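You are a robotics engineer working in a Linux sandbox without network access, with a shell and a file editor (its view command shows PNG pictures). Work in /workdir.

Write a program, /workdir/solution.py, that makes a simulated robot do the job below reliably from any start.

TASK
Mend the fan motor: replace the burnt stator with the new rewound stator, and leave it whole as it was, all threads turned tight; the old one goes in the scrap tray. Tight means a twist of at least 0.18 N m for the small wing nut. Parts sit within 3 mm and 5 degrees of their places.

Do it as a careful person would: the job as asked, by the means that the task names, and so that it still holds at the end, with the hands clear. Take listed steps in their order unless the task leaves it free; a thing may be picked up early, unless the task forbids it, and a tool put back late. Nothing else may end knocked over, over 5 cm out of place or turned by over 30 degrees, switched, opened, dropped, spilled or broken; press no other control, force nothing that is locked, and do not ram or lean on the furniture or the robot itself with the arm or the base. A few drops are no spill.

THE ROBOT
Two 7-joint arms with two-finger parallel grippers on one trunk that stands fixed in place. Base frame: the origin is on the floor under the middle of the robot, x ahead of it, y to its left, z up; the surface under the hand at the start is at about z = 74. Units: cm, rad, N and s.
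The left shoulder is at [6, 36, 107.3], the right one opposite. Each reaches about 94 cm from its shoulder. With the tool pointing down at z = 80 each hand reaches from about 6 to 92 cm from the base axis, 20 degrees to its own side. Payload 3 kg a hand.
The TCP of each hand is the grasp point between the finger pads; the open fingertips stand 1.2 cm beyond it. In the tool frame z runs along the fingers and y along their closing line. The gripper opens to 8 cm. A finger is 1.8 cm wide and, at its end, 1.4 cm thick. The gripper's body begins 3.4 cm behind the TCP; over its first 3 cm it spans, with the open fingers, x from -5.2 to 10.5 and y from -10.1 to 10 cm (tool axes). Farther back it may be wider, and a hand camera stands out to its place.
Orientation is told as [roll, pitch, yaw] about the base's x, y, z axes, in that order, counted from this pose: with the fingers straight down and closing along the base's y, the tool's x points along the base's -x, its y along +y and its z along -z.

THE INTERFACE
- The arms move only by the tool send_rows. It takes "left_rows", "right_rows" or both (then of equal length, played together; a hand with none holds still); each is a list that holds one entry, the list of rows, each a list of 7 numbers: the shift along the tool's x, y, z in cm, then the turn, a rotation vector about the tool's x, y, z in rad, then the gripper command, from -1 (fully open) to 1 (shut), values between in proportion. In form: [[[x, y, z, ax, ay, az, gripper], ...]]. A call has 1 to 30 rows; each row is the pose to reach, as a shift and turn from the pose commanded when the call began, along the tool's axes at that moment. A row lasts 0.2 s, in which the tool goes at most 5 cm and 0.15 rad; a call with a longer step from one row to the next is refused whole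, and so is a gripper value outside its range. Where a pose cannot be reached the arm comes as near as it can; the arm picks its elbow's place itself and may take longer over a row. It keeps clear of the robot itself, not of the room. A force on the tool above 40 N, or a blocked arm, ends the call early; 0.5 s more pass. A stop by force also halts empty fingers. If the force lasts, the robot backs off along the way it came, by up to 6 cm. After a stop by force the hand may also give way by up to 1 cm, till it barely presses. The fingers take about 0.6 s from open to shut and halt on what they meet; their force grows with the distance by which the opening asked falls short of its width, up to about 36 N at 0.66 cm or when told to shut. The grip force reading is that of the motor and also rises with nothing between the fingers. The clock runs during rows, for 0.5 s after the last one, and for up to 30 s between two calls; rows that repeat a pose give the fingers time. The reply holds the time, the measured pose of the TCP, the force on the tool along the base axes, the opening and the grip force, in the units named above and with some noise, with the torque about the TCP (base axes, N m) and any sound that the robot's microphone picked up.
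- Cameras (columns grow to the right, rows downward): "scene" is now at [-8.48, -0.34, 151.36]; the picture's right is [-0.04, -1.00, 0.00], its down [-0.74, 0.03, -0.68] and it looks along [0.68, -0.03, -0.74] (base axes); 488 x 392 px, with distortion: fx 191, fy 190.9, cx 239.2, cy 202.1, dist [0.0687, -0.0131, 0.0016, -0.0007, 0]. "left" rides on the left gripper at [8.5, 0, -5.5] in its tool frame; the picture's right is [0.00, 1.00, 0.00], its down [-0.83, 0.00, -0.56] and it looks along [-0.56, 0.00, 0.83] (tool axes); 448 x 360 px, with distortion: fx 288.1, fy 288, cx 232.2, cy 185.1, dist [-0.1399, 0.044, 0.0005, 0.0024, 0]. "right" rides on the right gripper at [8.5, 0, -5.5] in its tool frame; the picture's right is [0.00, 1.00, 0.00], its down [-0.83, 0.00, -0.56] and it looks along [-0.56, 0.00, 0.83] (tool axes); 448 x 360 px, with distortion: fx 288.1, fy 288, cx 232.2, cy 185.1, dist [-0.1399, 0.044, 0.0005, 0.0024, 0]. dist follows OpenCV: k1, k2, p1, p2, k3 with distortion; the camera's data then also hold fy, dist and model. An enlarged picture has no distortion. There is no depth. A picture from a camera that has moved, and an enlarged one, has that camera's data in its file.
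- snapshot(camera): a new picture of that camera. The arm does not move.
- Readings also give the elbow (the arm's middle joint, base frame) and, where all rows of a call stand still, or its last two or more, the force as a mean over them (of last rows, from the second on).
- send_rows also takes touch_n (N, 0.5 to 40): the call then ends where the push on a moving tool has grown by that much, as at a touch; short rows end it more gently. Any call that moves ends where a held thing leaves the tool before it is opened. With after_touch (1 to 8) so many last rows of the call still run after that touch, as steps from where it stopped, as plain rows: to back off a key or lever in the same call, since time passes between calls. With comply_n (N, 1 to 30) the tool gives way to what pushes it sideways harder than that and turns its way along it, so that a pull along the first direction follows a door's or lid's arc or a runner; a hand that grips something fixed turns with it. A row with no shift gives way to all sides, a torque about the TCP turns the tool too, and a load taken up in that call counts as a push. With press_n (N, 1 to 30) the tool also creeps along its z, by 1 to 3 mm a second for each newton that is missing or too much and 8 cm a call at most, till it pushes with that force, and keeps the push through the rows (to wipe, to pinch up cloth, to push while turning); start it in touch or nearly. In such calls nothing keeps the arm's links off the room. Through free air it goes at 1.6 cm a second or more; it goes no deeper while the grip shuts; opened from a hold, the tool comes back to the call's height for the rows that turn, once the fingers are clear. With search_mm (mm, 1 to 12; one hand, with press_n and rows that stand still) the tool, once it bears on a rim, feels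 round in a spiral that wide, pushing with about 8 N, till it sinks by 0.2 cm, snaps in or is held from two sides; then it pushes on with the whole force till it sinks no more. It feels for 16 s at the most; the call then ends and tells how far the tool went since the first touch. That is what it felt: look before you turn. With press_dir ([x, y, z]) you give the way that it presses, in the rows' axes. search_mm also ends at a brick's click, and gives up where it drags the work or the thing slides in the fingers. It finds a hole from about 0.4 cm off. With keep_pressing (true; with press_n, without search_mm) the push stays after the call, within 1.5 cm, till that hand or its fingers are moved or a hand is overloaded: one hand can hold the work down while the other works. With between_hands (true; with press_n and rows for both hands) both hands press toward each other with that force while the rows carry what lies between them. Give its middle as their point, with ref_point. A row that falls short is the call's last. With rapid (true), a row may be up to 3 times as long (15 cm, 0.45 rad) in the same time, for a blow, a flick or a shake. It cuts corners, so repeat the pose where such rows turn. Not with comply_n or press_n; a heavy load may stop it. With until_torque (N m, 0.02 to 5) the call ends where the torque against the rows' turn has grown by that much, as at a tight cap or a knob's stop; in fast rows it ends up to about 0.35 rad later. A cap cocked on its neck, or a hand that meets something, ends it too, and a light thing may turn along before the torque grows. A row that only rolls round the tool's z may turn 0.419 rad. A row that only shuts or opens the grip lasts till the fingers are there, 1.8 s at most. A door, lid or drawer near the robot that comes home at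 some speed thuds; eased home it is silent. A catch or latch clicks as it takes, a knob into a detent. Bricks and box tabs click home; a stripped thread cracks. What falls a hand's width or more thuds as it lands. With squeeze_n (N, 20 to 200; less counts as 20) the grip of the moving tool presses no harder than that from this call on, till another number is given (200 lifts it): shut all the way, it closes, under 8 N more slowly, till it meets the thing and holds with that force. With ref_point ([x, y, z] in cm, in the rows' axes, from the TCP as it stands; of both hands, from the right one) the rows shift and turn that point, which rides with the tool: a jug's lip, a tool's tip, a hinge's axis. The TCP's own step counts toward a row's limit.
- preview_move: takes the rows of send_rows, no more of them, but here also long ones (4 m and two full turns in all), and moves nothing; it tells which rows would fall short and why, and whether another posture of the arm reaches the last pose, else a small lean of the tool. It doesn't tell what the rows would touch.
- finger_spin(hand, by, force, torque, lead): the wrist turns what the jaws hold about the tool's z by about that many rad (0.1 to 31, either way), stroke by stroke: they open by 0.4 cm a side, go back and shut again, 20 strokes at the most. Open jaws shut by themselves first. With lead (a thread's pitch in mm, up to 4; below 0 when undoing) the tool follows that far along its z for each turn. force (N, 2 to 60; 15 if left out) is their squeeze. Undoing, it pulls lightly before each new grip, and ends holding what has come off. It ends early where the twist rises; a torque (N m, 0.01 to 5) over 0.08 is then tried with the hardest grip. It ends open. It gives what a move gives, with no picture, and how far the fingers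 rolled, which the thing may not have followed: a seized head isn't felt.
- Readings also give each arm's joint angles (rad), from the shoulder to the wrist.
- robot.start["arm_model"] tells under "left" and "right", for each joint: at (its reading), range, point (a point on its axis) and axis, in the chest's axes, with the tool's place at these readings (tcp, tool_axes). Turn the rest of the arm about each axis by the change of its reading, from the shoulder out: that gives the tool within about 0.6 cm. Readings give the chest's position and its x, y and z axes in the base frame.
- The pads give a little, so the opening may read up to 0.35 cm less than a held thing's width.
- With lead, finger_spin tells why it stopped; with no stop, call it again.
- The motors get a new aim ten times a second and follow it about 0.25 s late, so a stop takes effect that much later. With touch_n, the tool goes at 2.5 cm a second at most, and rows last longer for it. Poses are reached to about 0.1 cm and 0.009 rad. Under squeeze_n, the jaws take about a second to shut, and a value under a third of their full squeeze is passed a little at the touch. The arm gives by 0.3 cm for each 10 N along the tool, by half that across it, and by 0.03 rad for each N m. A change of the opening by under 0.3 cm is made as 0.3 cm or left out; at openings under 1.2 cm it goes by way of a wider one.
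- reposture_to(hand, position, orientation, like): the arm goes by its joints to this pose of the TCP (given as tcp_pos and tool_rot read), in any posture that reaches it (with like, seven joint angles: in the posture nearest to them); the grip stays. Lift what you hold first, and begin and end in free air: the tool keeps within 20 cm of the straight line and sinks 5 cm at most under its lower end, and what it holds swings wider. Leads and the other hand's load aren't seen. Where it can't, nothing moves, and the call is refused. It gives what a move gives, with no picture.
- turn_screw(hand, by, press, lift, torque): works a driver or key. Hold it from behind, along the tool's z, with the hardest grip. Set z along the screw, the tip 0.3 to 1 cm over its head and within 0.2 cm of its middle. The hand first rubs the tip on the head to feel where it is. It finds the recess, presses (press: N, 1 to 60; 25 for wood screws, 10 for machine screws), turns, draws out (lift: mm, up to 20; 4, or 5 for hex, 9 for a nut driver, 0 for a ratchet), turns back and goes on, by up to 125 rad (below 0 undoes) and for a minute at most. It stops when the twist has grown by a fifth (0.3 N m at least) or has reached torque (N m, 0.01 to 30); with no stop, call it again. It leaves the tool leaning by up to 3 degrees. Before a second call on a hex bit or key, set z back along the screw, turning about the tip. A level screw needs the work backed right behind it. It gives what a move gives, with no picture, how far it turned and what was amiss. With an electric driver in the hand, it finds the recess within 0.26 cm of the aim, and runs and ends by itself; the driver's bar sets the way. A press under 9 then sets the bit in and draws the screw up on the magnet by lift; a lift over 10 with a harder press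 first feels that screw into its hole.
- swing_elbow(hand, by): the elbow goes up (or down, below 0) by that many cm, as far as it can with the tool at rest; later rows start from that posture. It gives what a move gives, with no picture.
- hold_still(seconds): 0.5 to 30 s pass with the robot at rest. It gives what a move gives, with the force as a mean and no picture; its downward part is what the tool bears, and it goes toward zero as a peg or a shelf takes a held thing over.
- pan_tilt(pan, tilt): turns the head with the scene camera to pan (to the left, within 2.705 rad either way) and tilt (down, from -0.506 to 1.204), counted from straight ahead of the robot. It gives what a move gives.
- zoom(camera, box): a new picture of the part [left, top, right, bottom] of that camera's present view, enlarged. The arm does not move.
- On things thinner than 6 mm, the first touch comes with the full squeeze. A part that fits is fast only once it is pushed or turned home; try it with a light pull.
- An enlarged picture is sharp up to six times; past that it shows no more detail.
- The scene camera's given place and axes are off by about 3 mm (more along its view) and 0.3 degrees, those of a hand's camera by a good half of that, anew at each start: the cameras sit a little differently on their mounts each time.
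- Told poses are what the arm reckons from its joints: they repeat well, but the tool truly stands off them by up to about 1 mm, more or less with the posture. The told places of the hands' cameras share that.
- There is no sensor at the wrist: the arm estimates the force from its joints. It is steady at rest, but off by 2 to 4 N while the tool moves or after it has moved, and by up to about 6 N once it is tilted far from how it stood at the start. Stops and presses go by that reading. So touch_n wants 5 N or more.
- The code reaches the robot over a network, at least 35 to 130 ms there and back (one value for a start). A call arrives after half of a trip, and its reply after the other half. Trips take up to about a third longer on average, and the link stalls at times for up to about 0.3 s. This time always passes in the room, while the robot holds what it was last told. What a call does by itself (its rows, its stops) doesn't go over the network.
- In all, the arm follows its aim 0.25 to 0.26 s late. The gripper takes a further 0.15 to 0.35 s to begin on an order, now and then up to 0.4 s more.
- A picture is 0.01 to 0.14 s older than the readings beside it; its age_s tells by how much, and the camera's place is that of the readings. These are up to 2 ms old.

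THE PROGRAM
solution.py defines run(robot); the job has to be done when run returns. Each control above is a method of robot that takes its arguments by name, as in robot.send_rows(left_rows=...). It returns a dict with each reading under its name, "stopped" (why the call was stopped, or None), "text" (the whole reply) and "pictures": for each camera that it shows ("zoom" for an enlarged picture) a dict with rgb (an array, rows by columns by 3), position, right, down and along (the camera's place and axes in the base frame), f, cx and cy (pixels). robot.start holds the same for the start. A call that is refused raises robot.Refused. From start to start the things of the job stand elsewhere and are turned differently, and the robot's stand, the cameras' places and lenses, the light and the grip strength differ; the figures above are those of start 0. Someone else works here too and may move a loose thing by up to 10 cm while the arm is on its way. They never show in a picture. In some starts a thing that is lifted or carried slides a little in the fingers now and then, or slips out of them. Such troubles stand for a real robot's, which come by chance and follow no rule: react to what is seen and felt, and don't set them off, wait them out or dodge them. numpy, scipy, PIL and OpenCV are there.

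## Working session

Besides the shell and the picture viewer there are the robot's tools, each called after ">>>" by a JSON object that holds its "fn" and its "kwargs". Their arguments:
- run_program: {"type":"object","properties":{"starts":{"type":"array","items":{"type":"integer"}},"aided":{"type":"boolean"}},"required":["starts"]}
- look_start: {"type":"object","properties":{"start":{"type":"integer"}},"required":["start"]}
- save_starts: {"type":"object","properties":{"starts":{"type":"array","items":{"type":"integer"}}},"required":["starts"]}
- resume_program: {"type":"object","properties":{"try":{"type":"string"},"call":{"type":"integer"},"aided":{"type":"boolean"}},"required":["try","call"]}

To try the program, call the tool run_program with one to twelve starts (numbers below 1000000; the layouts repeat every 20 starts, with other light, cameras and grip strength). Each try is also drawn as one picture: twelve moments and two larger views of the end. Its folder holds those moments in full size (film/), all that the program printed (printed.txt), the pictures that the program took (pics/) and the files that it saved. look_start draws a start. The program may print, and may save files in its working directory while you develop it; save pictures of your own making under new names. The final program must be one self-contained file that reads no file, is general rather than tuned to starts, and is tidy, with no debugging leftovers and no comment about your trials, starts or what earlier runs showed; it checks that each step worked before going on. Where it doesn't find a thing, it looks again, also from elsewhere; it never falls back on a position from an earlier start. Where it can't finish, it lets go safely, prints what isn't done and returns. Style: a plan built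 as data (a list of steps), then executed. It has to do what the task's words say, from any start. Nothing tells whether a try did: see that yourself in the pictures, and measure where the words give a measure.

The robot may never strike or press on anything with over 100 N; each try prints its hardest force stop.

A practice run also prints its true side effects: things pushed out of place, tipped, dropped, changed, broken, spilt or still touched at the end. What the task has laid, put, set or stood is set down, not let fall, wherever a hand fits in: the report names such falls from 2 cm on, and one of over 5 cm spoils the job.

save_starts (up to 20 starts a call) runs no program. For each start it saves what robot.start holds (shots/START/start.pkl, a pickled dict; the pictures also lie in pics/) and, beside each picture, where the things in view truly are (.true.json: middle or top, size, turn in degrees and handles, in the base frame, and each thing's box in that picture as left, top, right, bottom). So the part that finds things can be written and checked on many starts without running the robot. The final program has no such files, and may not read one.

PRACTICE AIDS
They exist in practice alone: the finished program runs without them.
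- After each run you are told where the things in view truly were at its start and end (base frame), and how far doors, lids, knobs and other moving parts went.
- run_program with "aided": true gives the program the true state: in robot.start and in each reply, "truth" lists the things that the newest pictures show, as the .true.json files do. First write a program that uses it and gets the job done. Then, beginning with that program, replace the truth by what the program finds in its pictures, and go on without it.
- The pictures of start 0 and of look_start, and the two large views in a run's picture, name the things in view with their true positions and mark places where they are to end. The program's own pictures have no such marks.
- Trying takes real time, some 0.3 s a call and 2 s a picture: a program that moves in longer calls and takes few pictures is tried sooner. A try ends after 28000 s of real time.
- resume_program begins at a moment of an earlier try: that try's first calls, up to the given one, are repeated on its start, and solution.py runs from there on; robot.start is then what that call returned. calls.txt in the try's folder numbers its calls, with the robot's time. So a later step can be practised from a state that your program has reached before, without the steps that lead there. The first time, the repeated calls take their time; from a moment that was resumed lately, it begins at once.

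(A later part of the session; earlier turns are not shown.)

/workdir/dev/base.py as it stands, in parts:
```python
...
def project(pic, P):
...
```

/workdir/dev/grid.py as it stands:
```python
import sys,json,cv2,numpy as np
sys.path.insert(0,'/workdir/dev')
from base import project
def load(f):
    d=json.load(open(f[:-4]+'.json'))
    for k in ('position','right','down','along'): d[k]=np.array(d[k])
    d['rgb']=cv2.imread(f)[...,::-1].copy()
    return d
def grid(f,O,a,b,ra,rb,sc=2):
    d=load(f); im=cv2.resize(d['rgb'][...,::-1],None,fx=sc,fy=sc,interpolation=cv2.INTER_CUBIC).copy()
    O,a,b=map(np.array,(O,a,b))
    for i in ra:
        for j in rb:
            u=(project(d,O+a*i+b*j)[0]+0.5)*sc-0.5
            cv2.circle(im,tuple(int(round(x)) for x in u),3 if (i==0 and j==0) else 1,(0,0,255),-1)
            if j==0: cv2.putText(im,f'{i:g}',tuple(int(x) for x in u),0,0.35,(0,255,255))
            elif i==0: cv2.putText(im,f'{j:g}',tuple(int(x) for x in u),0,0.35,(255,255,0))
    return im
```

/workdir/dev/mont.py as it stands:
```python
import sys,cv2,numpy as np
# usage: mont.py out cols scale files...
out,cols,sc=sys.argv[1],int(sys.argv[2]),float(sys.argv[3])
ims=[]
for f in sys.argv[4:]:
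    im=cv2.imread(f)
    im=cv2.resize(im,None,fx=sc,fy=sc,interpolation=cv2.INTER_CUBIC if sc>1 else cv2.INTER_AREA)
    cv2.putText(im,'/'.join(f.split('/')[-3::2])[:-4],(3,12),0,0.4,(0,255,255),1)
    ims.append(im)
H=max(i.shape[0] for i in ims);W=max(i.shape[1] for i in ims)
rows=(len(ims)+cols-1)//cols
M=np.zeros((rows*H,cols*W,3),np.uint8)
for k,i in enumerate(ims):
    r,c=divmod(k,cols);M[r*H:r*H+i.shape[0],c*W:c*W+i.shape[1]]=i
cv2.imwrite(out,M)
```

View /workdir/m.png

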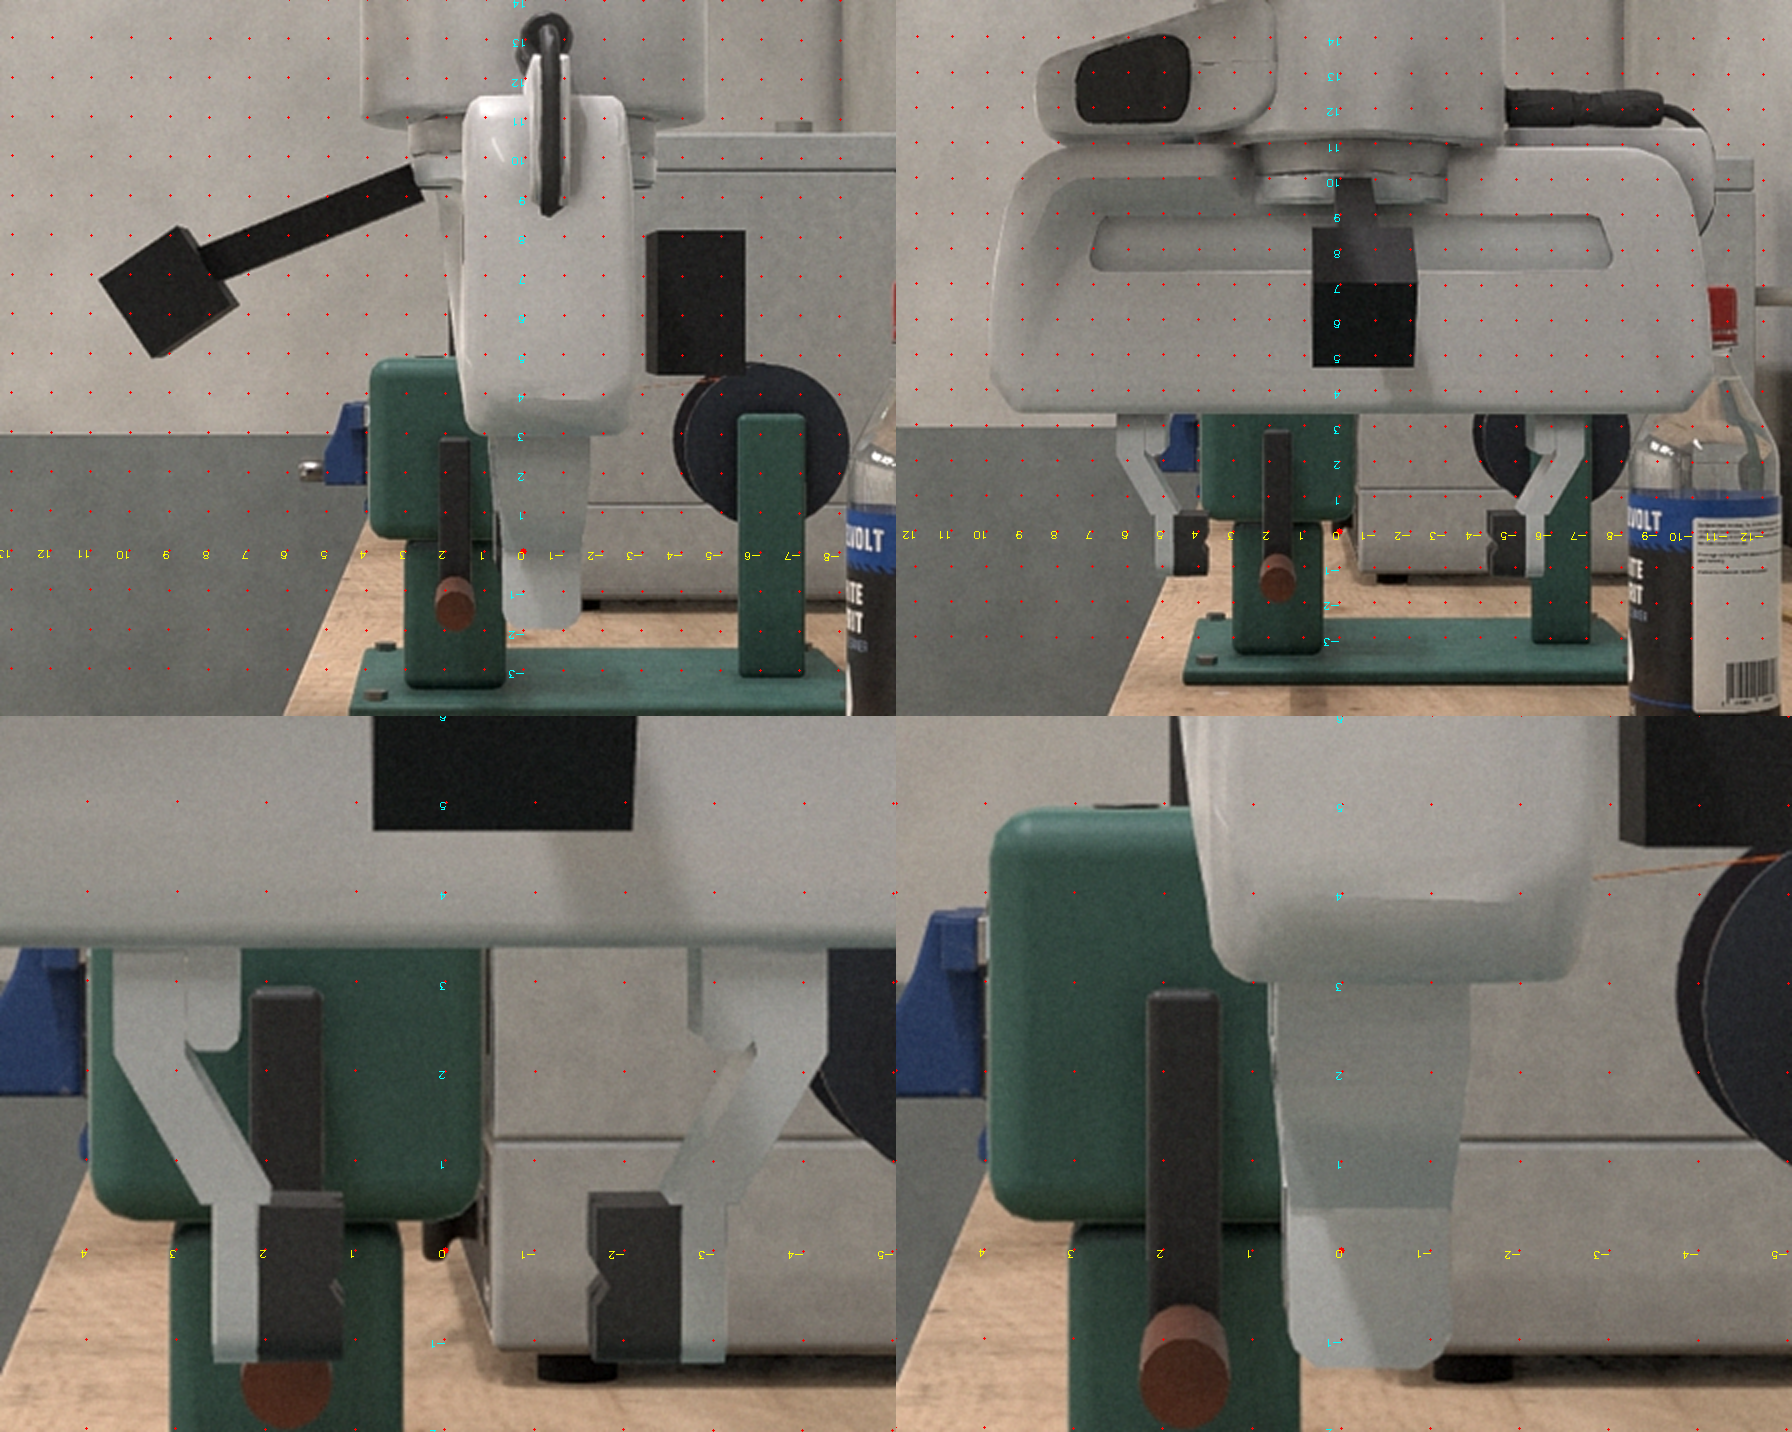

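```bash
cd /workdir; python - <<'E'
import sys,glob,pickle;sys.path.insert(0,'/workdir/dev')
from grid import *
ims=[]
for s in (0,4,8,16,18,19):
    d=pickle.load(open(f'shots/{s}/start.pkl','rb'))['pictures']['scene']
    T=json.load(open(f'shots/{s}/pics/000_scene.true.json'))['things']
    C=[t for t in T if t['name']=='motor housing'][0]['centre']
    xs=np.arange(50,-50,-0.25);ys=np.arange(75,-75,-0.25)
    X,Y=np.meshgrid(xs,ys,indexing='ij')
    uv=project(d,np.stack([X.ravel()+C[0],Y.ravel()+C[1],np.full(X.size,74.)],1)).astype(np.float32).reshape(*X.shape,2)
    im=cv2.remap(d['rgb'],uv[...,0],uv[...,1],1)[...,::-1].copy()
    for i in range(0,400,40):
        for j in range(20,600,40): cv2.circle(im,(j,i),1,(0,0,255),-1)
    cv2.circle(im,(300,200),3,(0,255,255),-1)
    ims.append(im)
cv2.imwrite('m.png',np.vstack([np.hstack(ims[:3]),np.hstack(ims[3:])]))
for s in range(20):
    T=json.load(open(f'shots/{s}/pics/000_scene.true.json'))['things']
    g=lambda n:([t for t in T if t['name']==n] or [None])[0]
    C=np.array(g('motor housing')['centre'])
    l=g('motor leaflet')
    print(s,C[:2],(g('rewound stator')['centre']-C).round(1),g('rewound stator')['tilt'],(g('stator rest block')['centre']-C).round(1)[:2], l and ((l['centre']-C).round(1)[:2],l['yaw']))
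E
```

```text
0 [48.5 -5. ] [17.5 29.3  1.7] 0 [17.5 29.3] (array([26.6, -6.3]), -85.0)
1 [48.5 10. ] [-7.7 21.5 -0.2] 0 [ 5. 30.] (array([30.6, -9.3]), -99.0)
2 [53.5  5. ] [-6.7 25.9  1.7] 0 [-6.7 25.9] None
3 [58.5 -5. ] [ 2.5 26.8  1.7] 0 [ 2.5 26.8] None
4 [63.5  5. ] [15.2 29.1  1.7] 0 [15.2 29.1] None
5 [58.5 -5. ] [ 6.9 23.7  1.7] 0 [ 6.9 23.7] None
6 [53.5  0. ] [-7.8 20.1 -0.2] 0 [ 5. 30.] (array([26.4,  1.8]), -86.0)
7 [63.5  5. ] [-6.2 19.8  1.7] 0 [-6.2 19.8] None
8 [43.5 10. ] [ 3.8 16.4 -0.2] 0 [ 5. 30.] (array([24.9,  7.3]), -100.0)
9 [58.5 10. ] [-0.5 23.1  1.7] 0 [-0.5 23.1] None
10 [63.5 10. ] [12.7 19.   1.7] 0 [12.7 19. ] None
11 [63.5  5. ] [ 6.4 17.  -0.2] 0 [ 5. 30.] None
12 [53.5  0. ] [-4.6 17.4 -0.2] 0 [ 5. 30.] (array([26.7,  4.1]), -87.0)
13 [53.5  0. ] [-6.7 28.   1.7] 0 [-6.7 28. ] (array([29.2, -1.5]), -79.0)
14 [58.5 -5. ] [ 8.1 16.9 -0.2] 0 [ 5. 30.] None
15 [58.5  0. ] [-8.6 18.6 -0.2] 0 [ 5. 30.] None
16 [43.5  5. ] [14.  16.5 -0.2] 0 [ 5. 30.] (array([32.1,  6.5]), -86.0)
17 [53.5 -5. ] [-9.  21.  -0.2] 0 [ 5. 30.] (array([29.9, -1.5]), -93.0)
18 [ 53.5 -10. ] [11.4 17.2 -0.2] 0 [ 5. 30.] (array([31.6, -3.4]), -89.0)
19 [43.5  0. ] [ 0.7 16.5 -0.2] 0 [ 5. 30.] (array([30.9,  6.6]), -94.0)
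```

View /workdir/m.png

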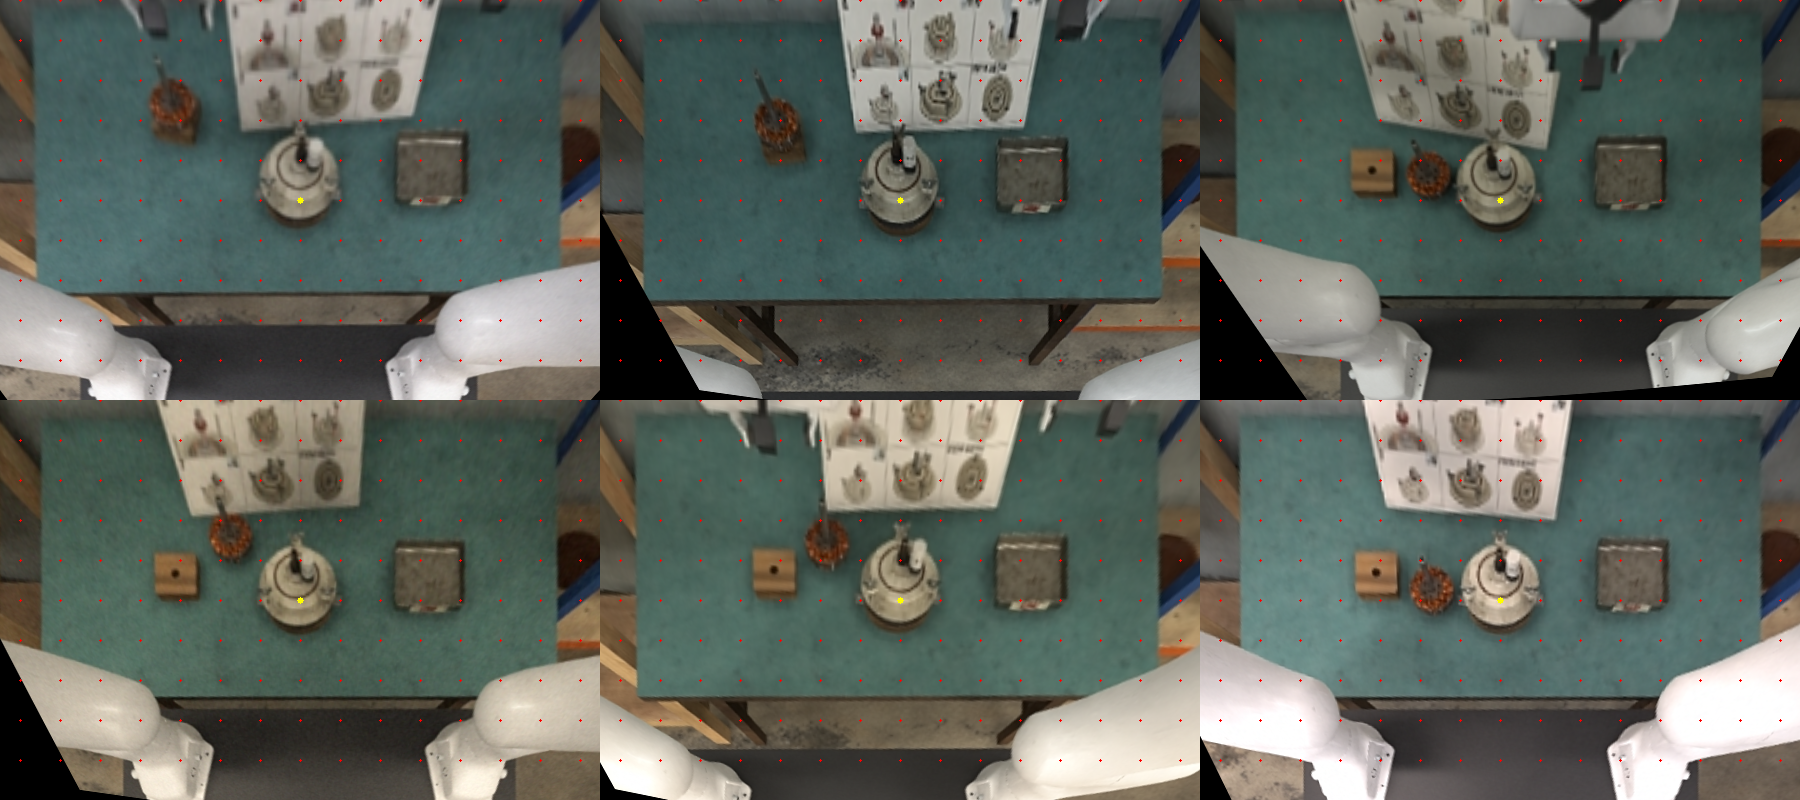

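View /workdir/runs/004_start0/pics/019_zoom.png

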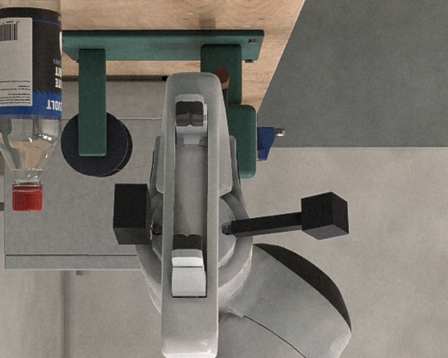

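```bash
cd /workdir; cat > dev/base.py <<'E'
import numpy as np, cv2, pickle
from scipy.spatial.transform import Rotation as Rot
np.set_printoptions(precision=3, suppress=True, linewidth=160)
D = np.radians
R0 = np.diag([-1.0, 1.0, -1.0])
def rot(roll=0, pitch=0, yaw=0):
    return Rot.from_euler('xyz', [roll, pitch, yaw]).as_matrix() @ R0
def V(*a): return np.array(a, float)
def Z(z): return V(0,0,z)
def hd(a): return V(np.cos(a), np.sin(a), 0)

class World:
    def __init__(s, robot):
        s.r = robot; s.last = robot.start
    def call(s, name, **kw):
        rep = getattr(s.r, name)(**kw)
        if 'left_tcp_pos' in rep: s.last = rep
        return rep
    def truth(s, cam='scene'):
        return s.call('snapshot', camera=cam).get('truth', [])
    def show(s, names, cam='scene'):
        T = s.truth(cam)
        for t in T:
            if any(n in t['name'] for n in names): print('   T', t['name'], t.get('centre'), t.get('size'), t.get('yaw'), t.get('tilt'), t.get('foot_top_z'))
        return T

class Arm:
    def __init__(s, w, hand):
        s.w, s.h = w, hand
        wd = s.width
        s.g = -1.0 if wd > 7.8 else (1.0 if s.get('gripper_force') > 3 else 1-wd/4)
    def get(s, k): return s.w.last[s.h+'_'+k]
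    @property
    def p(s): return np.array(s.get('tcp_pos'), float)
    @property
    def R(s): return rot(*s.get('tool_rot'))
    @property
    def width(s): return s.get('grip_width')
    def rows(s, rows, **kw):
        rows = [[float(x) for x in r] for r in rows]
        return s.w.call('send_rows', **{s.h+'_rows': [rows]}, **kw)
    def log(s, tag=''):
        r = s.w.last
        extra = [l for l in r['text'].split('\n') if not l.startswith(('clock','left','right','chest','head'))]
        print(f"{tag} t={r['clock']} p={s.get('tcp_pos')} r={s.get('tool_rot')} F={s.get('wrist_force')} T={s.get('ft_torque')} w={s.width} gf={s.get('gripper_force')} j7={s.get('joint angles')[6]}", r['stopped'] or '', extra or '')
    def grip(s, width, n=1, **kw):
        s.g = float(np.clip(1-width/4, -1, 1))
        return s.rows([[0,0,0,0,0,0,s.g]]*n, **kw)
    def rel(s, d=(0,0,0), w=(0,0,0), step=4.0, astep=0.13, hold=0, **kw):
        """shift d and turn w, in base axes"""
        d = s.R.T @ np.array(d, float); w = s.R.T @ np.array(w, float)
        n = max(1, int(np.ceil(max(np.linalg.norm(d)/step, np.linalg.norm(w)/astep))))
        rows = [[*(d*k/n), *(w*k/n), s.g] for k in range(1, n+1)]
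        return s.rows(rows+[rows[-1]]*hold, **kw)
    def go(s, p=None, R=None, width=None, step=4.0, astep=0.13, fine=False, **kw):
        p = s.p if p is None else np.array(p, float)
        R = s.R if R is None else R
        if width is not None: s.g = float(np.clip(1-width/4, -1, 1))
        while True:
            d = p - s.p; w = Rot.from_matrix(R @ s.R.T).as_rotvec()
            n = max(np.linalg.norm(d)/step, np.linalg.norm(w)/astep)
            f = min(1, 29.5/max(n,1e-6))
            rep = s.rel(d*f, w*f, step, astep, **kw)
            if rep['stopped'] or f == 1: break
        if fine and not rep['stopped']:
            for _ in range(3):
                d = p - s.p; w = Rot.from_matrix(R @ s.R.T).as_rotvec()
                if np.linalg.norm(d) < 0.03 and np.linalg.norm(w) < 0.004: break
                rep = s.rel(d, w)
        return rep
    def cam_pose(s, target, dist, az, el):
        R = rot(0, 0, az) @ Rot.from_rotvec([0, -(np.radians(55.9) - el), 0]).as_matrix()
        al = R @ np.array([-0.56, 0, 0.83])
        c = np.array(target) - al/np.linalg.norm(al)*dist
        return c - R @ np.array([8.5, 0, -5.5]), R

def project(pic, P):
    P = np.atleast_2d(np.asarray(P, float)) - pic['position']
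    x = P @ pic['right'] / (P @ pic['along']); y = P @ pic['down'] / (P @ pic['along'])
    if pic.get('dist') is not None:
        k1, k2, p1, p2, k3 = pic['dist']; r2 = x*x+y*y
        f = 1 + k1*r2 + k2*r2**2 + k3*r2**3
        x, y = x*f + 2*p1*x*y + p2*(r2+2*x*x), y*f + p1*(r2+2*y*y) + 2*p2*x*y
    return np.stack([pic['cx'] + pic['f']*x, pic['cy'] + pic.get('fy', pic['f'])*y], -1)

def zoom_at(w, cam, P, radius):
    pic = w.call('snapshot', camera=cam)['pictures'][cam]
    u, v = project(pic, P)[0]
    H, W = pic['rgb'].shape[:2]
    h = min(H/2, pic['f']*radius/np.linalg.norm(np.array(P)-pic['position']))
    k = h*W/H
    u = np.clip(u, k, W-k); v = np.clip(v, h, H-h)
    return w.call('zoom', camera=cam, box=[float(b) for b in (u-k, v-h, u+k, v+h)])['pictures']['zoom']
E
cat dev/base.py > solution.py; cat >> solution.py <<'E'
def run(robot):
    w=World(robot); L, A = Arm(w,'left'), Arm(w,'right')
    C=V(48.5,-5,0)
    p,R=L.cam_pose(C+V(-4,-7,84), 32, D(-60), D(30)); print(p)
    L.go(p,R); L.log('Lobs')
    can=C+3.1*hd(D(240))
    Rc=rot(0,0,D(-120))
    A.go(can+Z(95),Rc,width=4.5,fine=True); A.log('above')
    A.go(can+Z(87.6),Rc,fine=True); A.log('at')
    zoom_at(w,'right',C+Z(85.5),4)
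    A.grip(0,n=1); A.log('gripped')
    zoom_at(w,'right',C+Z(85.5),4)
    for k in range(3):
        A.rel(Z(0.7),step=0.2,hold=3); A.log('lift')
    A.rel(Z(4),step=1,hold=3); A.log('lift'); w.show(['capac'])
    zoom_at(w,'right',C+Z(91),4)
    P=C+V(0,-19,0)
    A.go(P+Z(94)); A.go(P+Z(78.2),Rc,fine=True); A.log('low')
    A.rel(Z(-1.5),step=0.1,touch_n=5); A.log('touch')
    A.grip(4.5); A.log('open'); w.show(['capac'])
    A.go(P+Z(95))
    S=C+8*hd(D(240))
    Rn=rot(0,0,0+D(0))
    A.go(S+Z(92),Rn,width=2.5); A.log('over nut')
    zoom_at(w,'right',S+Z(83.3),3)
    zoom_at(w,'left',S+Z(84),3)
E
```

```text
(no output)
```

>>> {"fn": "run_program", "kwargs": {"starts": [0], "aided": true}}

```text
start 0: the program ran to its end; ended at 40 s after 35 calls; force stops 0; side effects: none; picture: runs/005_start0/film.png
truly, at the start (base frame, cm): rewound stator middle [66.0, 24.3, 81.7], turned -101.0 degrees; top cover middle [49.4, -5.0, 81.7], turned -90.0 degrees; clip-on capacitor middle [47.6, -6.5, 86.8], turned -120.0 degrees; small wing nut middle [56.5, -5.0, 83.4], turned -90.0 degrees; small wing nut middle [44.5, 1.9, 83.4], turned -90.0 degrees; small wing nut middle [44.5, -11.9, 83.4], turned -90.0 degrees; burnt stator middle [48.5, -5.0, 82.8], turned -90.0 degrees; scrap top [53.5, -37.0, 74.4], turned -90.0 degrees; motor housing middle [48.5, -5.0, 80.0], turned -90.0 degrees; stator rest block middle [66.0, 24.3, 75.3], turned -101.0 degrees; scrap tray middle [53.5, -37.0, 75.5], turned -90.0 degrees; motor leaflet middle [75.1, -11.3, 87.3], turned -85.0 degrees
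truly, at the end (base frame, cm): rewound stator middle [66.0, 24.3, 81.7], turned -101.0 degrees; top cover middle [49.4, -5.0, 81.7], turned -90.0 degrees; clip-on capacitor middle [47.6, -6.5, 86.8], turned -120.0 degrees; small wing nut middle [56.5, -5.0, 83.4], turned -90.0 degrees; small wing nut middle [44.5, 1.9, 83.4], turned -90.0 degrees; small wing nut middle [44.5, -11.9, 83.4], turned -90.0 degrees; burnt stator middle [48.5, -5.0, 82.8], turned -90.0 degrees; scrap top [53.5, -37.0, 74.4], turned -90.0 degrees; motor housing middle [48.5, -5.0, 80.0], turned -90.0 degrees; motor leaflet middle [75.1, -11.3, 87.3], turned -85.0 degrees; scrap tray middle [53.5, -37.0, 75.5], turned -90.0 degrees; stator rest block middle [66.0, 24.3, 75.3], turned -101.0 degrees
[35.681  3.275 98.81 ]
Lobs t=2.4 p=[35.73, 3.31, 98.82] r=[0.003, -0.45, -1.049] F=[-0.7, 1.1, -0.2] T=[-0.12, -0.13, 0.14] w=8.01 gf=0.0 j7=-0.565  
above t=10.2 p=[47.01, -7.65, 95.01] r=[0.0, -0.003, -2.094] F=[0.4, -1.5, 2.4] T=[0.05, 0.3, 0.08] w=4.5 gf=0.0 j7=2.005  
at t=13.4 p=[47.0, -7.63, 94.85] r=[0.0, -0.003, -2.094] F=[2.5, -0.7, 1.8] T=[0.02, 0.57, 0.05] w=4.5 gf=0.1 j7=1.998  
gripped t=15.3 p=[47.0, -7.63, 94.85] r=[0.0, -0.003, -2.094] F=[2.6, -0.7, 1.8] T=[-0.01, 0.56, 0.05] w=0.0 gf=24.8 j7=1.998  
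lift t=17.4 p=[47.01, -7.64, 95.57] r=[0.0, -0.003, -2.094] F=[-0.3, 1.6, 0.1] T=[-0.16, 0.15, 0.12] w=0.0 gf=24.5 j7=2.002  
lift t=19.4 p=[46.98, -7.68, 96.21] r=[0.0, -0.003, -2.094] F=[2.1, 1.0, -0.9] T=[-0.27, 0.46, 0.0] w=0.0 gf=24.5 j7=2.007  
lift t=21.4 p=[46.96, -7.66, 96.88] r=[0.0, -0.003, -2.094] F=[3.0, 1.2, -1.6] T=[-0.11, 0.59, -0.24] w=0.0 gf=25.0 j7=2.012  
lift t=23.4 p=[46.98, -7.66, 100.89] r=[0.0, -0.003, -2.094] F=[1.7, -1.3, -0.9] T=[0.03, 0.42, 0.0] w=0.0 gf=24.0 j7=2.039  
   T clip-on capacitor [47.6, -6.5, 86.8] [5.8, 3.0, 5.1] -120.0 2 [84.1, 89.4]
low t=28.9 p=[48.44, -24.03, 78.18] r=[-0.002, -0.005, -2.095] F=[2.9, 0.9, 0.6] T=[-0.28, 0.45, -0.17] w=0.0 gf=25.0 j7=1.487  
touch t=32.7 p=[48.46, -24.06, 76.65] r=[0.0, 0.001, -2.093] F=[4.2, 0.2, 0.1] T=[-0.1, 0.49, 0.16] w=0.0 gf=25.2 j7=1.456  
open t=34.1 p=[48.46, -24.06, 76.66] r=[0.0, 0.001, -2.093] F=[4.2, 0.2, 0.1] T=[-0.1, 0.5, 0.15] w=4.5 gf=0.1 j7=1.456  
   T clip-on capacitor [47.6, -6.5, 86.8] [5.8, 3.0, 5.1] -120.0 2 [84.1, 89.4]
over nut t=39.8 p=[44.49, -11.91, 92.02] r=[-0.002, 0.003, 0.005] F=[0.9, -1.9, 0.9] T=[0.14, 0.19, 0.11] w=2.5 gf=0.0 j7=0.12
```

```bash
cd /workdir; python - <<'E'
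s=open('dev/base.py').read()
s=s.replace("if not l.startswith(('clock','left','right','chest','head'))]","if not l.startswith(('clock','left_','right_','chest','head','left joints allow','right joints allow'))]")
open('dev/base.py','w').write(s)
t=open('solution.py').read()
t=t[t.index('def run(robot):'):].replace("32, D(-60), D(30)","45, D(-75), D(30)")
open('solution.py','w').write(s+t)
E
```

```text
(no output)
```

>>> {"fn": "run_program", "kwargs": {"starts": [0], "aided": true}}

```text
start 0: the program ran to its end; ended at 40 s after 35 calls; force stops 0; side effects: none; picture: runs/006_start0/film.png
truly, at the start (base frame, cm): rewound stator middle [66.0, 24.3, 81.7], turned -101.0 degrees; top cover middle [49.4, -5.0, 81.7], turned -90.0 degrees; clip-on capacitor middle [47.6, -6.5, 86.8], turned -120.0 degrees; small wing nut middle [56.5, -5.0, 83.4], turned -90.0 degrees; small wing nut middle [44.5, 1.9, 83.4], turned -90.0 degrees; small wing nut middle [44.5, -11.9, 83.4], turned -90.0 degrees; burnt stator middle [48.5, -5.0, 82.8], turned -90.0 degrees; scrap top [53.5, -37.0, 74.4], turned -90.0 degrees; motor housing middle [48.5, -5.0, 80.0], turned -90.0 degrees; stator rest block middle [66.0, 24.3, 75.3], turned -101.0 degrees; scrap tray middle [53.5, -37.0, 75.5], turned -90.0 degrees; motor leaflet middle [75.1, -11.3, 87.3], turned -85.0 degrees
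truly, at the end (base frame, cm): rewound stator middle [66.0, 24.3, 81.7], turned -101.0 degrees; top cover middle [49.4, -5.0, 81.7], turned -90.0 degrees; clip-on capacitor middle [49.1, -22.8, 76.6], turned -123.0 degrees; small wing nut middle [56.5, -5.0, 83.4], turned -90.0 degrees; small wing nut middle [44.5, 1.9, 83.4], turned -90.0 degrees; small wing nut middle [44.5, -11.9, 83.4], turned -90.0 degrees; burnt stator middle [48.5, -5.0, 82.8], turned -90.0 degrees; scrap top [53.5, -37.0, 74.4], turned -90.0 degrees; motor housing middle [48.5, -5.0, 80.0], turned -90.0 degrees; motor leaflet middle [75.1, -11.3, 87.3], turned -85.0 degrees; scrap tray middle [53.5, -37.0, 75.5], turned -90.0 degrees; stator rest block middle [66.0, 24.3, 75.3], turned -101.0 degrees
[ 37.024  15.902 105.328]
Lobs t=2.8 p=[37.04, 15.89, 105.3] r=[0.002, -0.454, -1.309] F=[0.1, 0.7, 0.3] T=[-0.03, 0.12, -0.14] w=8.01 gf=0.0 j7=-1.025  
above t=11.1 p=[46.91, -7.75, 94.97] r=[0.007, 0.004, -2.094] F=[2.8, 0.1, 1.5] T=[-0.14, 0.46, 0.13] w=4.5 gf=0.0 j7=1.901  
at t=14.4 p=[46.98, -7.61, 87.64] r=[-0.002, 0.0, -2.094] F=[1.1, -1.0, 0.7] T=[0.15, 0.39, 0.12] w=4.5 gf=0.0 j7=1.871  
gripped t=16.3 p=[46.95, -7.64, 87.64] r=[0.005, 0.004, -2.094] F=[1.6, 1.8, 0.4] T=[-0.15, 0.43, 0.03] w=2.68 gf=35.6 j7=1.871  
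lift t=18.4 p=[46.93, -7.61, 88.34] r=[0.005, 0.002, -2.094] F=[1.3, 0.6, -2.6] T=[-0.21, 0.58, 0.02] w=2.68 gf=35.6 j7=1.874  
lift t=20.4 p=[46.93, -7.61, 89.03] r=[0.005, 0.002, -2.094] F=[0.4, 1.6, -1.7] T=[-0.21, 0.05, 0.16] w=2.68 gf=36.5 j7=1.878  
lift t=22.4 p=[46.93, -7.63, 89.73] r=[0.005, 0.002, -2.094] F=[1.8, -0.6, -1.1] T=[0.0, 0.3, 0.02] w=2.68 gf=36.0 j7=1.881  
lift t=24.4 p=[46.84, -7.65, 93.73] r=[0.005, 0.002, -2.094] F=[4.4, -2.7, -1.8] T=[0.11, 0.62, -0.05] w=2.68 gf=35.6 j7=1.897  
   T clip-on capacitor [47.5, -6.5, 92.9] [5.8, 3.0, 5.1] -122.0 3 [90.2, 95.6]
low t=29.9 p=[48.46, -24.04, 78.17] r=[0.0, -0.003, -2.101] F=[2.2, -1.0, -0.3] T=[0.14, 0.47, 0.12] w=2.68 gf=35.9 j7=1.459  
touch t=32.4 p=[48.46, -23.98, 77.54] r=[0.0, -0.003, -2.101] F=[2.7, -0.6, 0.4] T=[0.02, 0.47, 0.1] w=2.68 gf=36.0 j7=1.457 stopped in row 10 (right hand): the force on the tool changed by as much as was asked; the commanded pose now lies on the row's line, as far along as the tool got ["stopped in row 10 (right hand): the force on the tool changed by as much as was asked; the commanded pose now lies on the row's line, as far along as the tool got"]
open t=33.6 p=[48.46, -23.97, 77.54] r=[0.0, -0.003, -2.101] F=[2.7, -0.5, 0.2] T=[0.02, 0.47, 0.12] w=4.47 gf=0.0 j7=1.457  
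   T clip-on capacitor [49.1, -22.8, 76.6] [5.8, 3.0, 5.1] -123.0 0 [74.0, 79.1]
over nut t=39.3 p=[44.42, -11.97, 91.99] r=[-0.005, 0.0, 0.011] F=[1.4, -0.6, 0.6] T=[-0.11, 0.37, 0.03] w=2.47 gf=0.0 j7=-0.199
```

```bash
cd /workdir; python dev/mont.py m.png 3 1 runs/006_start0/pics/*zoom.png
```

```text
(no output)
```

View /workdir/m.png

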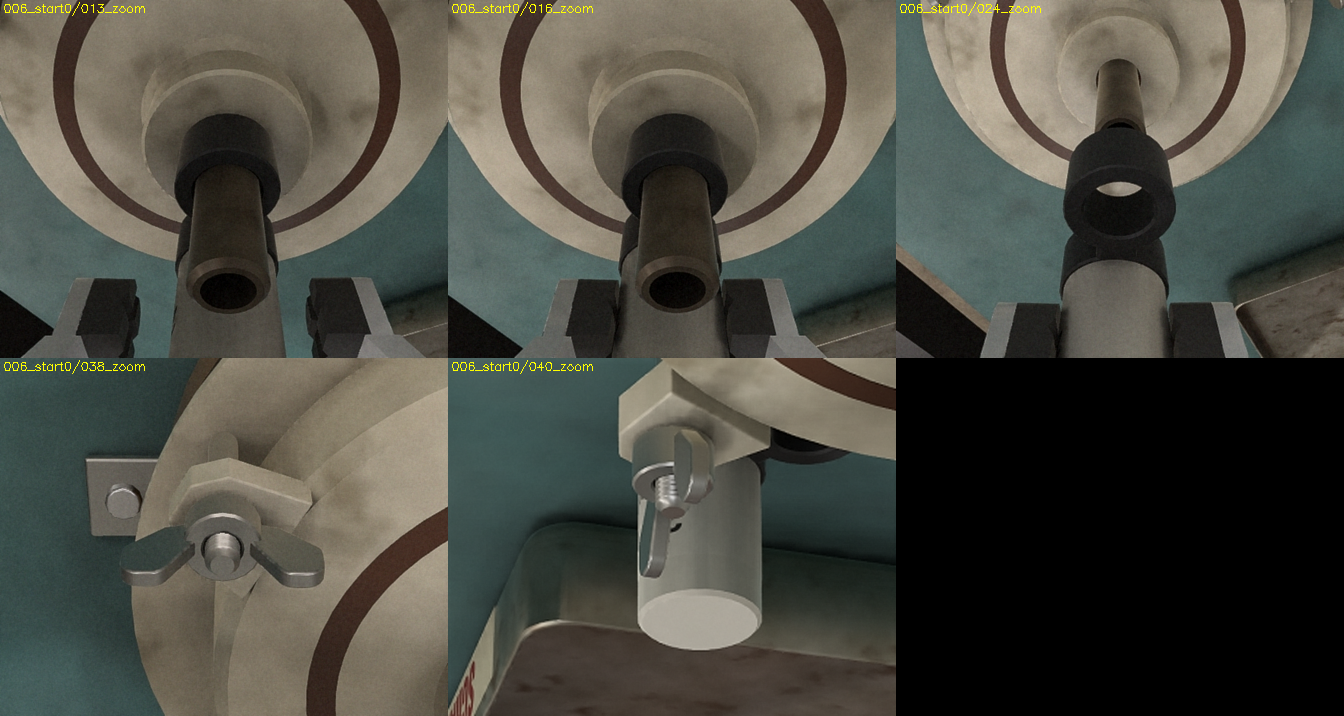

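```bash
cd /workdir; cat dev/base.py > solution.py; cat >> solution.py <<'E'
def run(robot):
    w=World(robot); L, A = Arm(w,'left'), Arm(w,'right')
    C=V(48.5,-5,0)
    S=C+8*hd(D(240))
    z=84.55
    A.go(S+Z(88),rot(0,0,0),width=4.6)
    for k in range(28):
        A.go(S+Z(z),rot(0,0,0),width=4.6,astep=0.4 if k else 0.13,fine=k==0) if k==0 else A.rel(S+Z(z)-A.p, V(0,0,-A.get('tool_rot')[2]),astep=0.14)
        A.grip(0,squeeze_n=200 if k<2 else 20)
        if k<4: A.log('grip')
        if k==0:
            for j in range(3):
                A.rel(w=V(0,0,D(10)),hold=2); A.log('  turn')
            A.rel(w=V(0,0,D(60)),hold=2)
        else:
            A.rel(Z(0.025),w=V(0,0,D(90)),hold=2)
        A.log(f'turned {k}')
        if k<2: zoom_at(w,'left',S+Z(84),3)
        A.grip(4.6)
        T=w.truth('left')
        n=[t for t in T if 'nut' in t['name'] and np.linalg.norm(V(*t['centre'])[:2]-S[:2])<3]
        print('     ',[(t['centre'],t['yaw'],t['tilt'],t['foot_top_z']) for t in n])
        if n: z=n[0]['foot_top_z'][0]+2.05
        if k%8==7: zoom_at(w,'left',S+Z(84),3)
E
```

```text
(no output)
```

>>> {"fn": "resume_program", "kwargs": {"try": "006_start0", "call": 35, "aided": true}}

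```text
start 0: the program ran to its end; ended at 336 s after 157 calls; force stops 0; side effects: none; picture: runs/007_start0/film.png
truly, at the start (base frame, cm): rewound stator middle [66.0, 24.3, 81.7], turned -101.0 degrees; top cover middle [49.4, -5.0, 81.7], turned -90.0 degrees; clip-on capacitor middle [47.6, -6.5, 86.8], turned -120.0 degrees; small wing nut middle [56.5, -5.0, 83.4], turned -90.0 degrees; small wing nut middle [44.5, 1.9, 83.4], turned -90.0 degrees; small wing nut middle [44.5, -11.9, 83.4], turned -90.0 degrees; burnt stator middle [48.5, -5.0, 82.8], turned -90.0 degrees; scrap top [53.5, -37.0, 74.4], turned -90.0 degrees; motor housing middle [48.5, -5.0, 80.0], turned -90.0 degrees; stator rest block middle [66.0, 24.3, 75.3], turned -101.0 degrees; scrap tray middle [53.5, -37.0, 75.5], turned -90.0 degrees; motor leaflet middle [75.1, -11.3, 87.3], turned -85.0 degrees
truly, at the end (base frame, cm): rewound stator middle [66.0, 24.3, 81.7], turned -101.0 degrees; top cover middle [49.3, -4.9, 81.7], turned -90.0 degrees; clip-on capacitor middle [49.1, -22.8, 76.6], turned -123.0 degrees; small wing nut middle [56.4, -4.9, 83.4], turned -90.0 degrees; small wing nut middle [44.3, 2.0, 83.4], turned -90.0 degrees; small wing nut middle [44.5, -11.9, 84.0], turned -180.0 degrees; burnt stator middle [48.4, -4.9, 82.8], turned -90.0 degrees; motor housing middle [48.4, -4.9, 80.0], turned -90.0 degrees; scrap tray middle [53.5, -37.0, 75.5], turned -90.0 degrees; motor leaflet middle [75.1, -11.3, 87.3], turned -85.0 degrees; stator rest block middle [66.0, 24.3, 75.3], turned -101.0 degrees
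], -91.0, 0, [82.9, 84.7])]
turned 16 t=222.8 p=[44.57, -11.93, 84.92] r=[0.003, -0.002, 1.574] F=[0.3, 5.4, 3.6] T=[0.02, 0.59, -0.14] w=3.33 gf=17.2 j7=-1.772  
      [([44.5, -12.1, 83.8], 0.0, 0, [82.9, 84.7])]
turned 17 t=230.6 p=[44.59, -12.11, 84.95] r=[-0.002, 0.0, 0.183] F=[2.6, -0.8, -0.4] T=[0.02, 0.46, 0.01] w=0.52 gf=20.8 j7=-0.445 stopped in row 2 (right hand): the held thing left the tool; the commanded pose is now the measured one ['stopped in row 2 (right hand): the held thing left the tool; the commanded pose is now the measured one']
      [([44.5, -12.1, 83.8], 8.0, 0, [82.9, 84.7])]
turned 18 t=239.9 p=[44.47, -12.06, 85.1] r=[-0.005, -0.003, 1.562] F=[0.6, -6.2, 3.3] T=[0.03, 0.33, 0.07] w=0.26 gf=19.2 j7=-1.761  
      [([44.4, -12.0, 83.8], 88.0, 0, [82.9, 84.7])]
turned 19 t=250.4 p=[44.45, -11.91, 84.78] r=[-0.005, -0.005, 1.574] F=[-2.0, -3.2, 1.2] T=[-0.17, 0.56, -0.11] w=3.33 gf=17.6 j7=-1.775  
      [([44.4, -11.9, 83.9], 178.0, 0, [83.0, 84.7])]
turned 20 t=261.2 p=[44.41, -11.81, 85.11] r=[-0.005, -0.01, 1.573] F=[-3.1, 1.2, 1.1] T=[-0.28, 0.6, 0.09] w=0.26 gf=21.7 j7=-1.773  
      [([44.3, -11.9, 83.9], -90.0, 0, [83.0, 84.8])]
turned 21 t=271.6 p=[44.55, -11.84, 85.08] r=[0.005, -0.019, 1.574] F=[-2.0, 6.3, 1.0] T=[-0.34, 0.45, 0.01] w=3.33 gf=17.5 j7=-1.778  
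      [([44.5, -12.0, 83.9], 0.0, 0, [83.0, 84.8])]
turned 22 t=283.3 p=[44.53, -11.99, 85.06] r=[0.0, -0.014, 1.571] F=[-0.7, 2.5, 0.7] T=[-0.17, 0.39, -0.14] w=0.26 gf=22.1 j7=-1.775  
      [([44.5, -12.0, 83.9], 90.0, 0, [83.0, 84.8])]
turned 23 t=293.6 p=[44.5, -11.98, 85.05] r=[0.004, -0.025, 1.575] F=[2.5, 0.5, -1.4] T=[0.02, 0.56, 0.1] w=3.33 gf=17.4 j7=-1.787  
      [([44.4, -12.0, 84.0], -180.0, 0, [83.1, 84.8])]
turned 24 t=304.1 p=[44.49, -11.93, 85.15] r=[0.005, -0.028, 1.571] F=[-0.7, -2.2, 1.3] T=[-0.08, 0.04, 0.1] w=0.29 gf=18.4 j7=-1.791  
      [([44.4, -11.9, 84.0], -90.0, 0, [83.1, 84.9])]
turned 25 t=314.1 p=[44.52, -11.9, 85.15] r=[0.009, -0.033, 1.566] F=[1.8, -0.4, -0.6] T=[0.03, 0.4, 0.17] w=3.33 gf=21.1 j7=-1.785  
      [([44.5, -11.9, 84.0], 0.0, 0, [83.1, 84.9])]
turned 26 t=324.4 p=[44.5, -11.94, 85.17] r=[0.005, -0.042, 1.573] F=[1.8, 0.5, -1.2] T=[-0.02, 0.39, 0.04] w=0.29 gf=20.8 j7=-1.808  
      [([44.4, -11.9, 84.0], 90.0, 0, [83.1, 84.9])]
turned 27 t=334.8 p=[44.52, -11.91, 85.13] r=[0.007, -0.037, 1.569] F=[0.9, 0.5, 0.6] T=[-0.07, 0.22, -0.06] w=3.33 gf=17.4 j7=-1.803  
      [([44.5, -11.9, 84.0], -180.0, 0, [83.1, 84.9])]
```

```bash
cd /workdir; head -34 runs/007_start0/printed.txt | cut -c1-230; python dev/mont.py m.png 3 1 runs/007_start0/pics/*zoom.png; ls runs/007_start0/pics/*zoom.png
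```

```text
grip t=46.2 p=[44.5, -12.0, 84.62] r=[0.002, -0.002, -0.003] F=[3.8, -2.1, 0.3] T=[0.05, 0.61, -0.13] w=3.3 gf=35.8 j7=-0.262  
  turn t=47.6 p=[44.5, -12.01, 84.62] r=[0.002, 0.0, 0.171] F=[3.2, -3.8, -0.9] T=[-0.03, 0.55, 0.16] w=3.3 gf=36.1 j7=-0.428  
  turn t=49.0 p=[44.51, -12.02, 84.62] r=[0.0, 0.0, 0.344] F=[1.6, -2.5, 1.5] T=[-0.2, 0.51, 0.26] w=3.3 gf=35.6 j7=-0.593  
  turn t=50.3 p=[44.51, -12.03, 84.63] r=[0.0, 0.0, 0.515] F=[-0.2, -2.9, -0.9] T=[-0.17, 0.18, 0.04] w=3.3 gf=36.6 j7=-0.759  
turned 0 t=53.1 p=[44.56, -12.06, 84.65] r=[-0.002, 0.002, 1.564] F=[1.9, -3.5, 0.2] T=[0.01, 0.19, -0.07] w=3.3 gf=35.9 j7=-1.751  
      [([44.5, -11.9, 83.4], 0.0, 0, [82.5, 84.3])]
grip t=59.6 p=[44.5, -11.93, 84.44] r=[-0.004, 0.002, 0.004] F=[1.8, -3.7, -0.4] T=[-0.16, 0.43, -0.04] w=1.25 gf=35.8 j7=-0.262  
turned 1 t=63.2 p=[44.43, -11.81, 84.56] r=[-0.002, 0.004, 1.573] F=[1.7, -0.7, 2.4] T=[0.35, 0.45, 0.11] w=0.52 gf=36.2 j7=-1.751  
      [([44.4, -11.8, 83.4], 84.0, 0, [82.5, 84.3])]
grip t=69.7 p=[44.5, -11.89, 84.63] r=[0.004, 0.005, 0.002] F=[2.1, 0.7, 0.5] T=[0.0, 0.41, -0.07] w=3.3 gf=17.8 j7=-0.267  
turned 2 t=73.2 p=[44.44, -11.83, 84.67] r=[0.004, 0.009, 1.578] F=[-1.2, 3.5, 1.8] T=[-0.15, 0.44, -0.12] w=3.3 gf=17.6 j7=-1.751  
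      [([44.4, -11.8, 83.5], 175.0, 0, [82.6, 84.3])]
grip t=80.7 p=[44.5, -11.92, 84.59] r=[0.002, 0.003, 0.002] F=[1.6, 1.0, 1.3] T=[-0.22, 0.42, 0.19] w=0.52 gf=22.1 j7=-0.262  
turned 3 t=84.3 p=[44.44, -11.84, 84.62] r=[0.005, 0.005, 1.578] F=[-1.6, 0.1, 1.3] T=[-0.06, 0.44, -0.05] w=0.52 gf=22.7 j7=-1.754  
      [([44.4, -11.8, 83.5], -97.0, 0, [82.6, 84.4])]
turned 4 t=94.3 p=[44.48, -11.8, 84.7] r=[0.012, 0.002, 1.566] F=[-0.8, 3.5, 2.7] T=[0.02, 0.32, -0.07] w=3.3 gf=17.3 j7=-1.745  
      [([44.4, -11.9, 83.5], -7.0, 0, [82.6, 84.4])]
turned 5 t=105.7 p=[44.52, -12.03, 84.66] r=[0.009, 0.003, 1.569] F=[-1.5, 3.3, 3.0] T=[-0.29, 0.6, 0.04] w=0.52 gf=21.8 j7=-1.754  
      [([44.4, -12.0, 83.5], 83.0, 0, [82.6, 84.4])]
turned 6 t=116.5 p=[44.53, -11.99, 84.65] r=[0.012, 0.002, 1.571] F=[0.3, 1.0, 0.6] T=[-0.23, 0.16, 0.02] w=3.3 gf=17.8 j7=-1.756  
      [([44.5, -12.0, 83.5], 172.0, 0, [82.7, 84.4])]
turned 7 t=128.3 p=[44.51, -12.0, 84.8] r=[0.009, 0.009, 1.574] F=[0.6, 1.5, -0.7] T=[-0.12, 0.37, -0.08] w=0.52 gf=22.1 j7=-1.754  
      [([44.5, -12.0, 83.6], -97.0, 0, [82.7, 84.5])]
turned 8 t=138.6 p=[44.49, -11.94, 84.76] r=[0.01, 0.011, 1.567] F=[3.5, 1.3, 0.4] T=[-0.31, 0.49, 0.11] w=3.3 gf=17.7 j7=-1.749  
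      [([44.4, -11.9, 83.6], -7.0, 0, [82.7, 84.5])]
turned 9 t=149.6 p=[44.49, -11.93, 84.77] r=[0.012, 0.009, 1.574] F=[4.2, 1.4, -0.7] T=[-0.13, 0.53, -0.08] w=0.52 gf=22.6 j7=-1.752  
      [([44.4, -11.9, 83.6], 83.0, 0, [82.7, 84.5])]
turned 10 t=158.8 p=[44.5, -11.88, 84.8] r=[0.01, 0.005, 1.571] F=[-1.9, 0.3, 0.0] T=[-0.11, 0.51, 0.01] w=3.3 gf=17.9 j7=-1.756  
      [([44.4, -11.9, 83.6], 174.0, 0, [82.8, 84.5])]
turned 11 t=170.1 p=[44.47, -11.95, 84.82] r=[0.011, -0.002, 1.567] F=[2.0, 1.0, -1.7] T=[0.1, 0.34, 0.04] w=0.52 gf=22.2 j7=-1.759  
      [([44.4, -11.9, 83.7], -97.0, 0, [82.8, 84.6])]
turned 12 t=180.3 p=[44.45, -11.88, 84.85] r=[0.008, -0.003, 1.571] F=[0.9, 1.0, 0.2] T=[-0.22, 0.36, 0.1] w=3.3 gf=17.0 j7=-1.765  
      [([44.4, -11.9, 83.7], -7.0, 0, [82.8, 84.6])]
turned 13 t=190.7 p=[44.44, -11.94, 84.88] r=[0.002, -0.002, 1.574] F=[-1.5, -1.6, 1.8] T=[0.19, 0.42, -0.07] w=0.52 gf=21.1 j7=-1.775  
runs/007_start0/pics/042_zoom.png
runs/007_start0/pics/056_zoom.png
runs/007_start0/pics/065_zoom.png
runs/007_start0/pics/108_zoom.png
runs/007_start0/pics/159_zoom.png
runs/007_start0/pics/206_zoom.png
```

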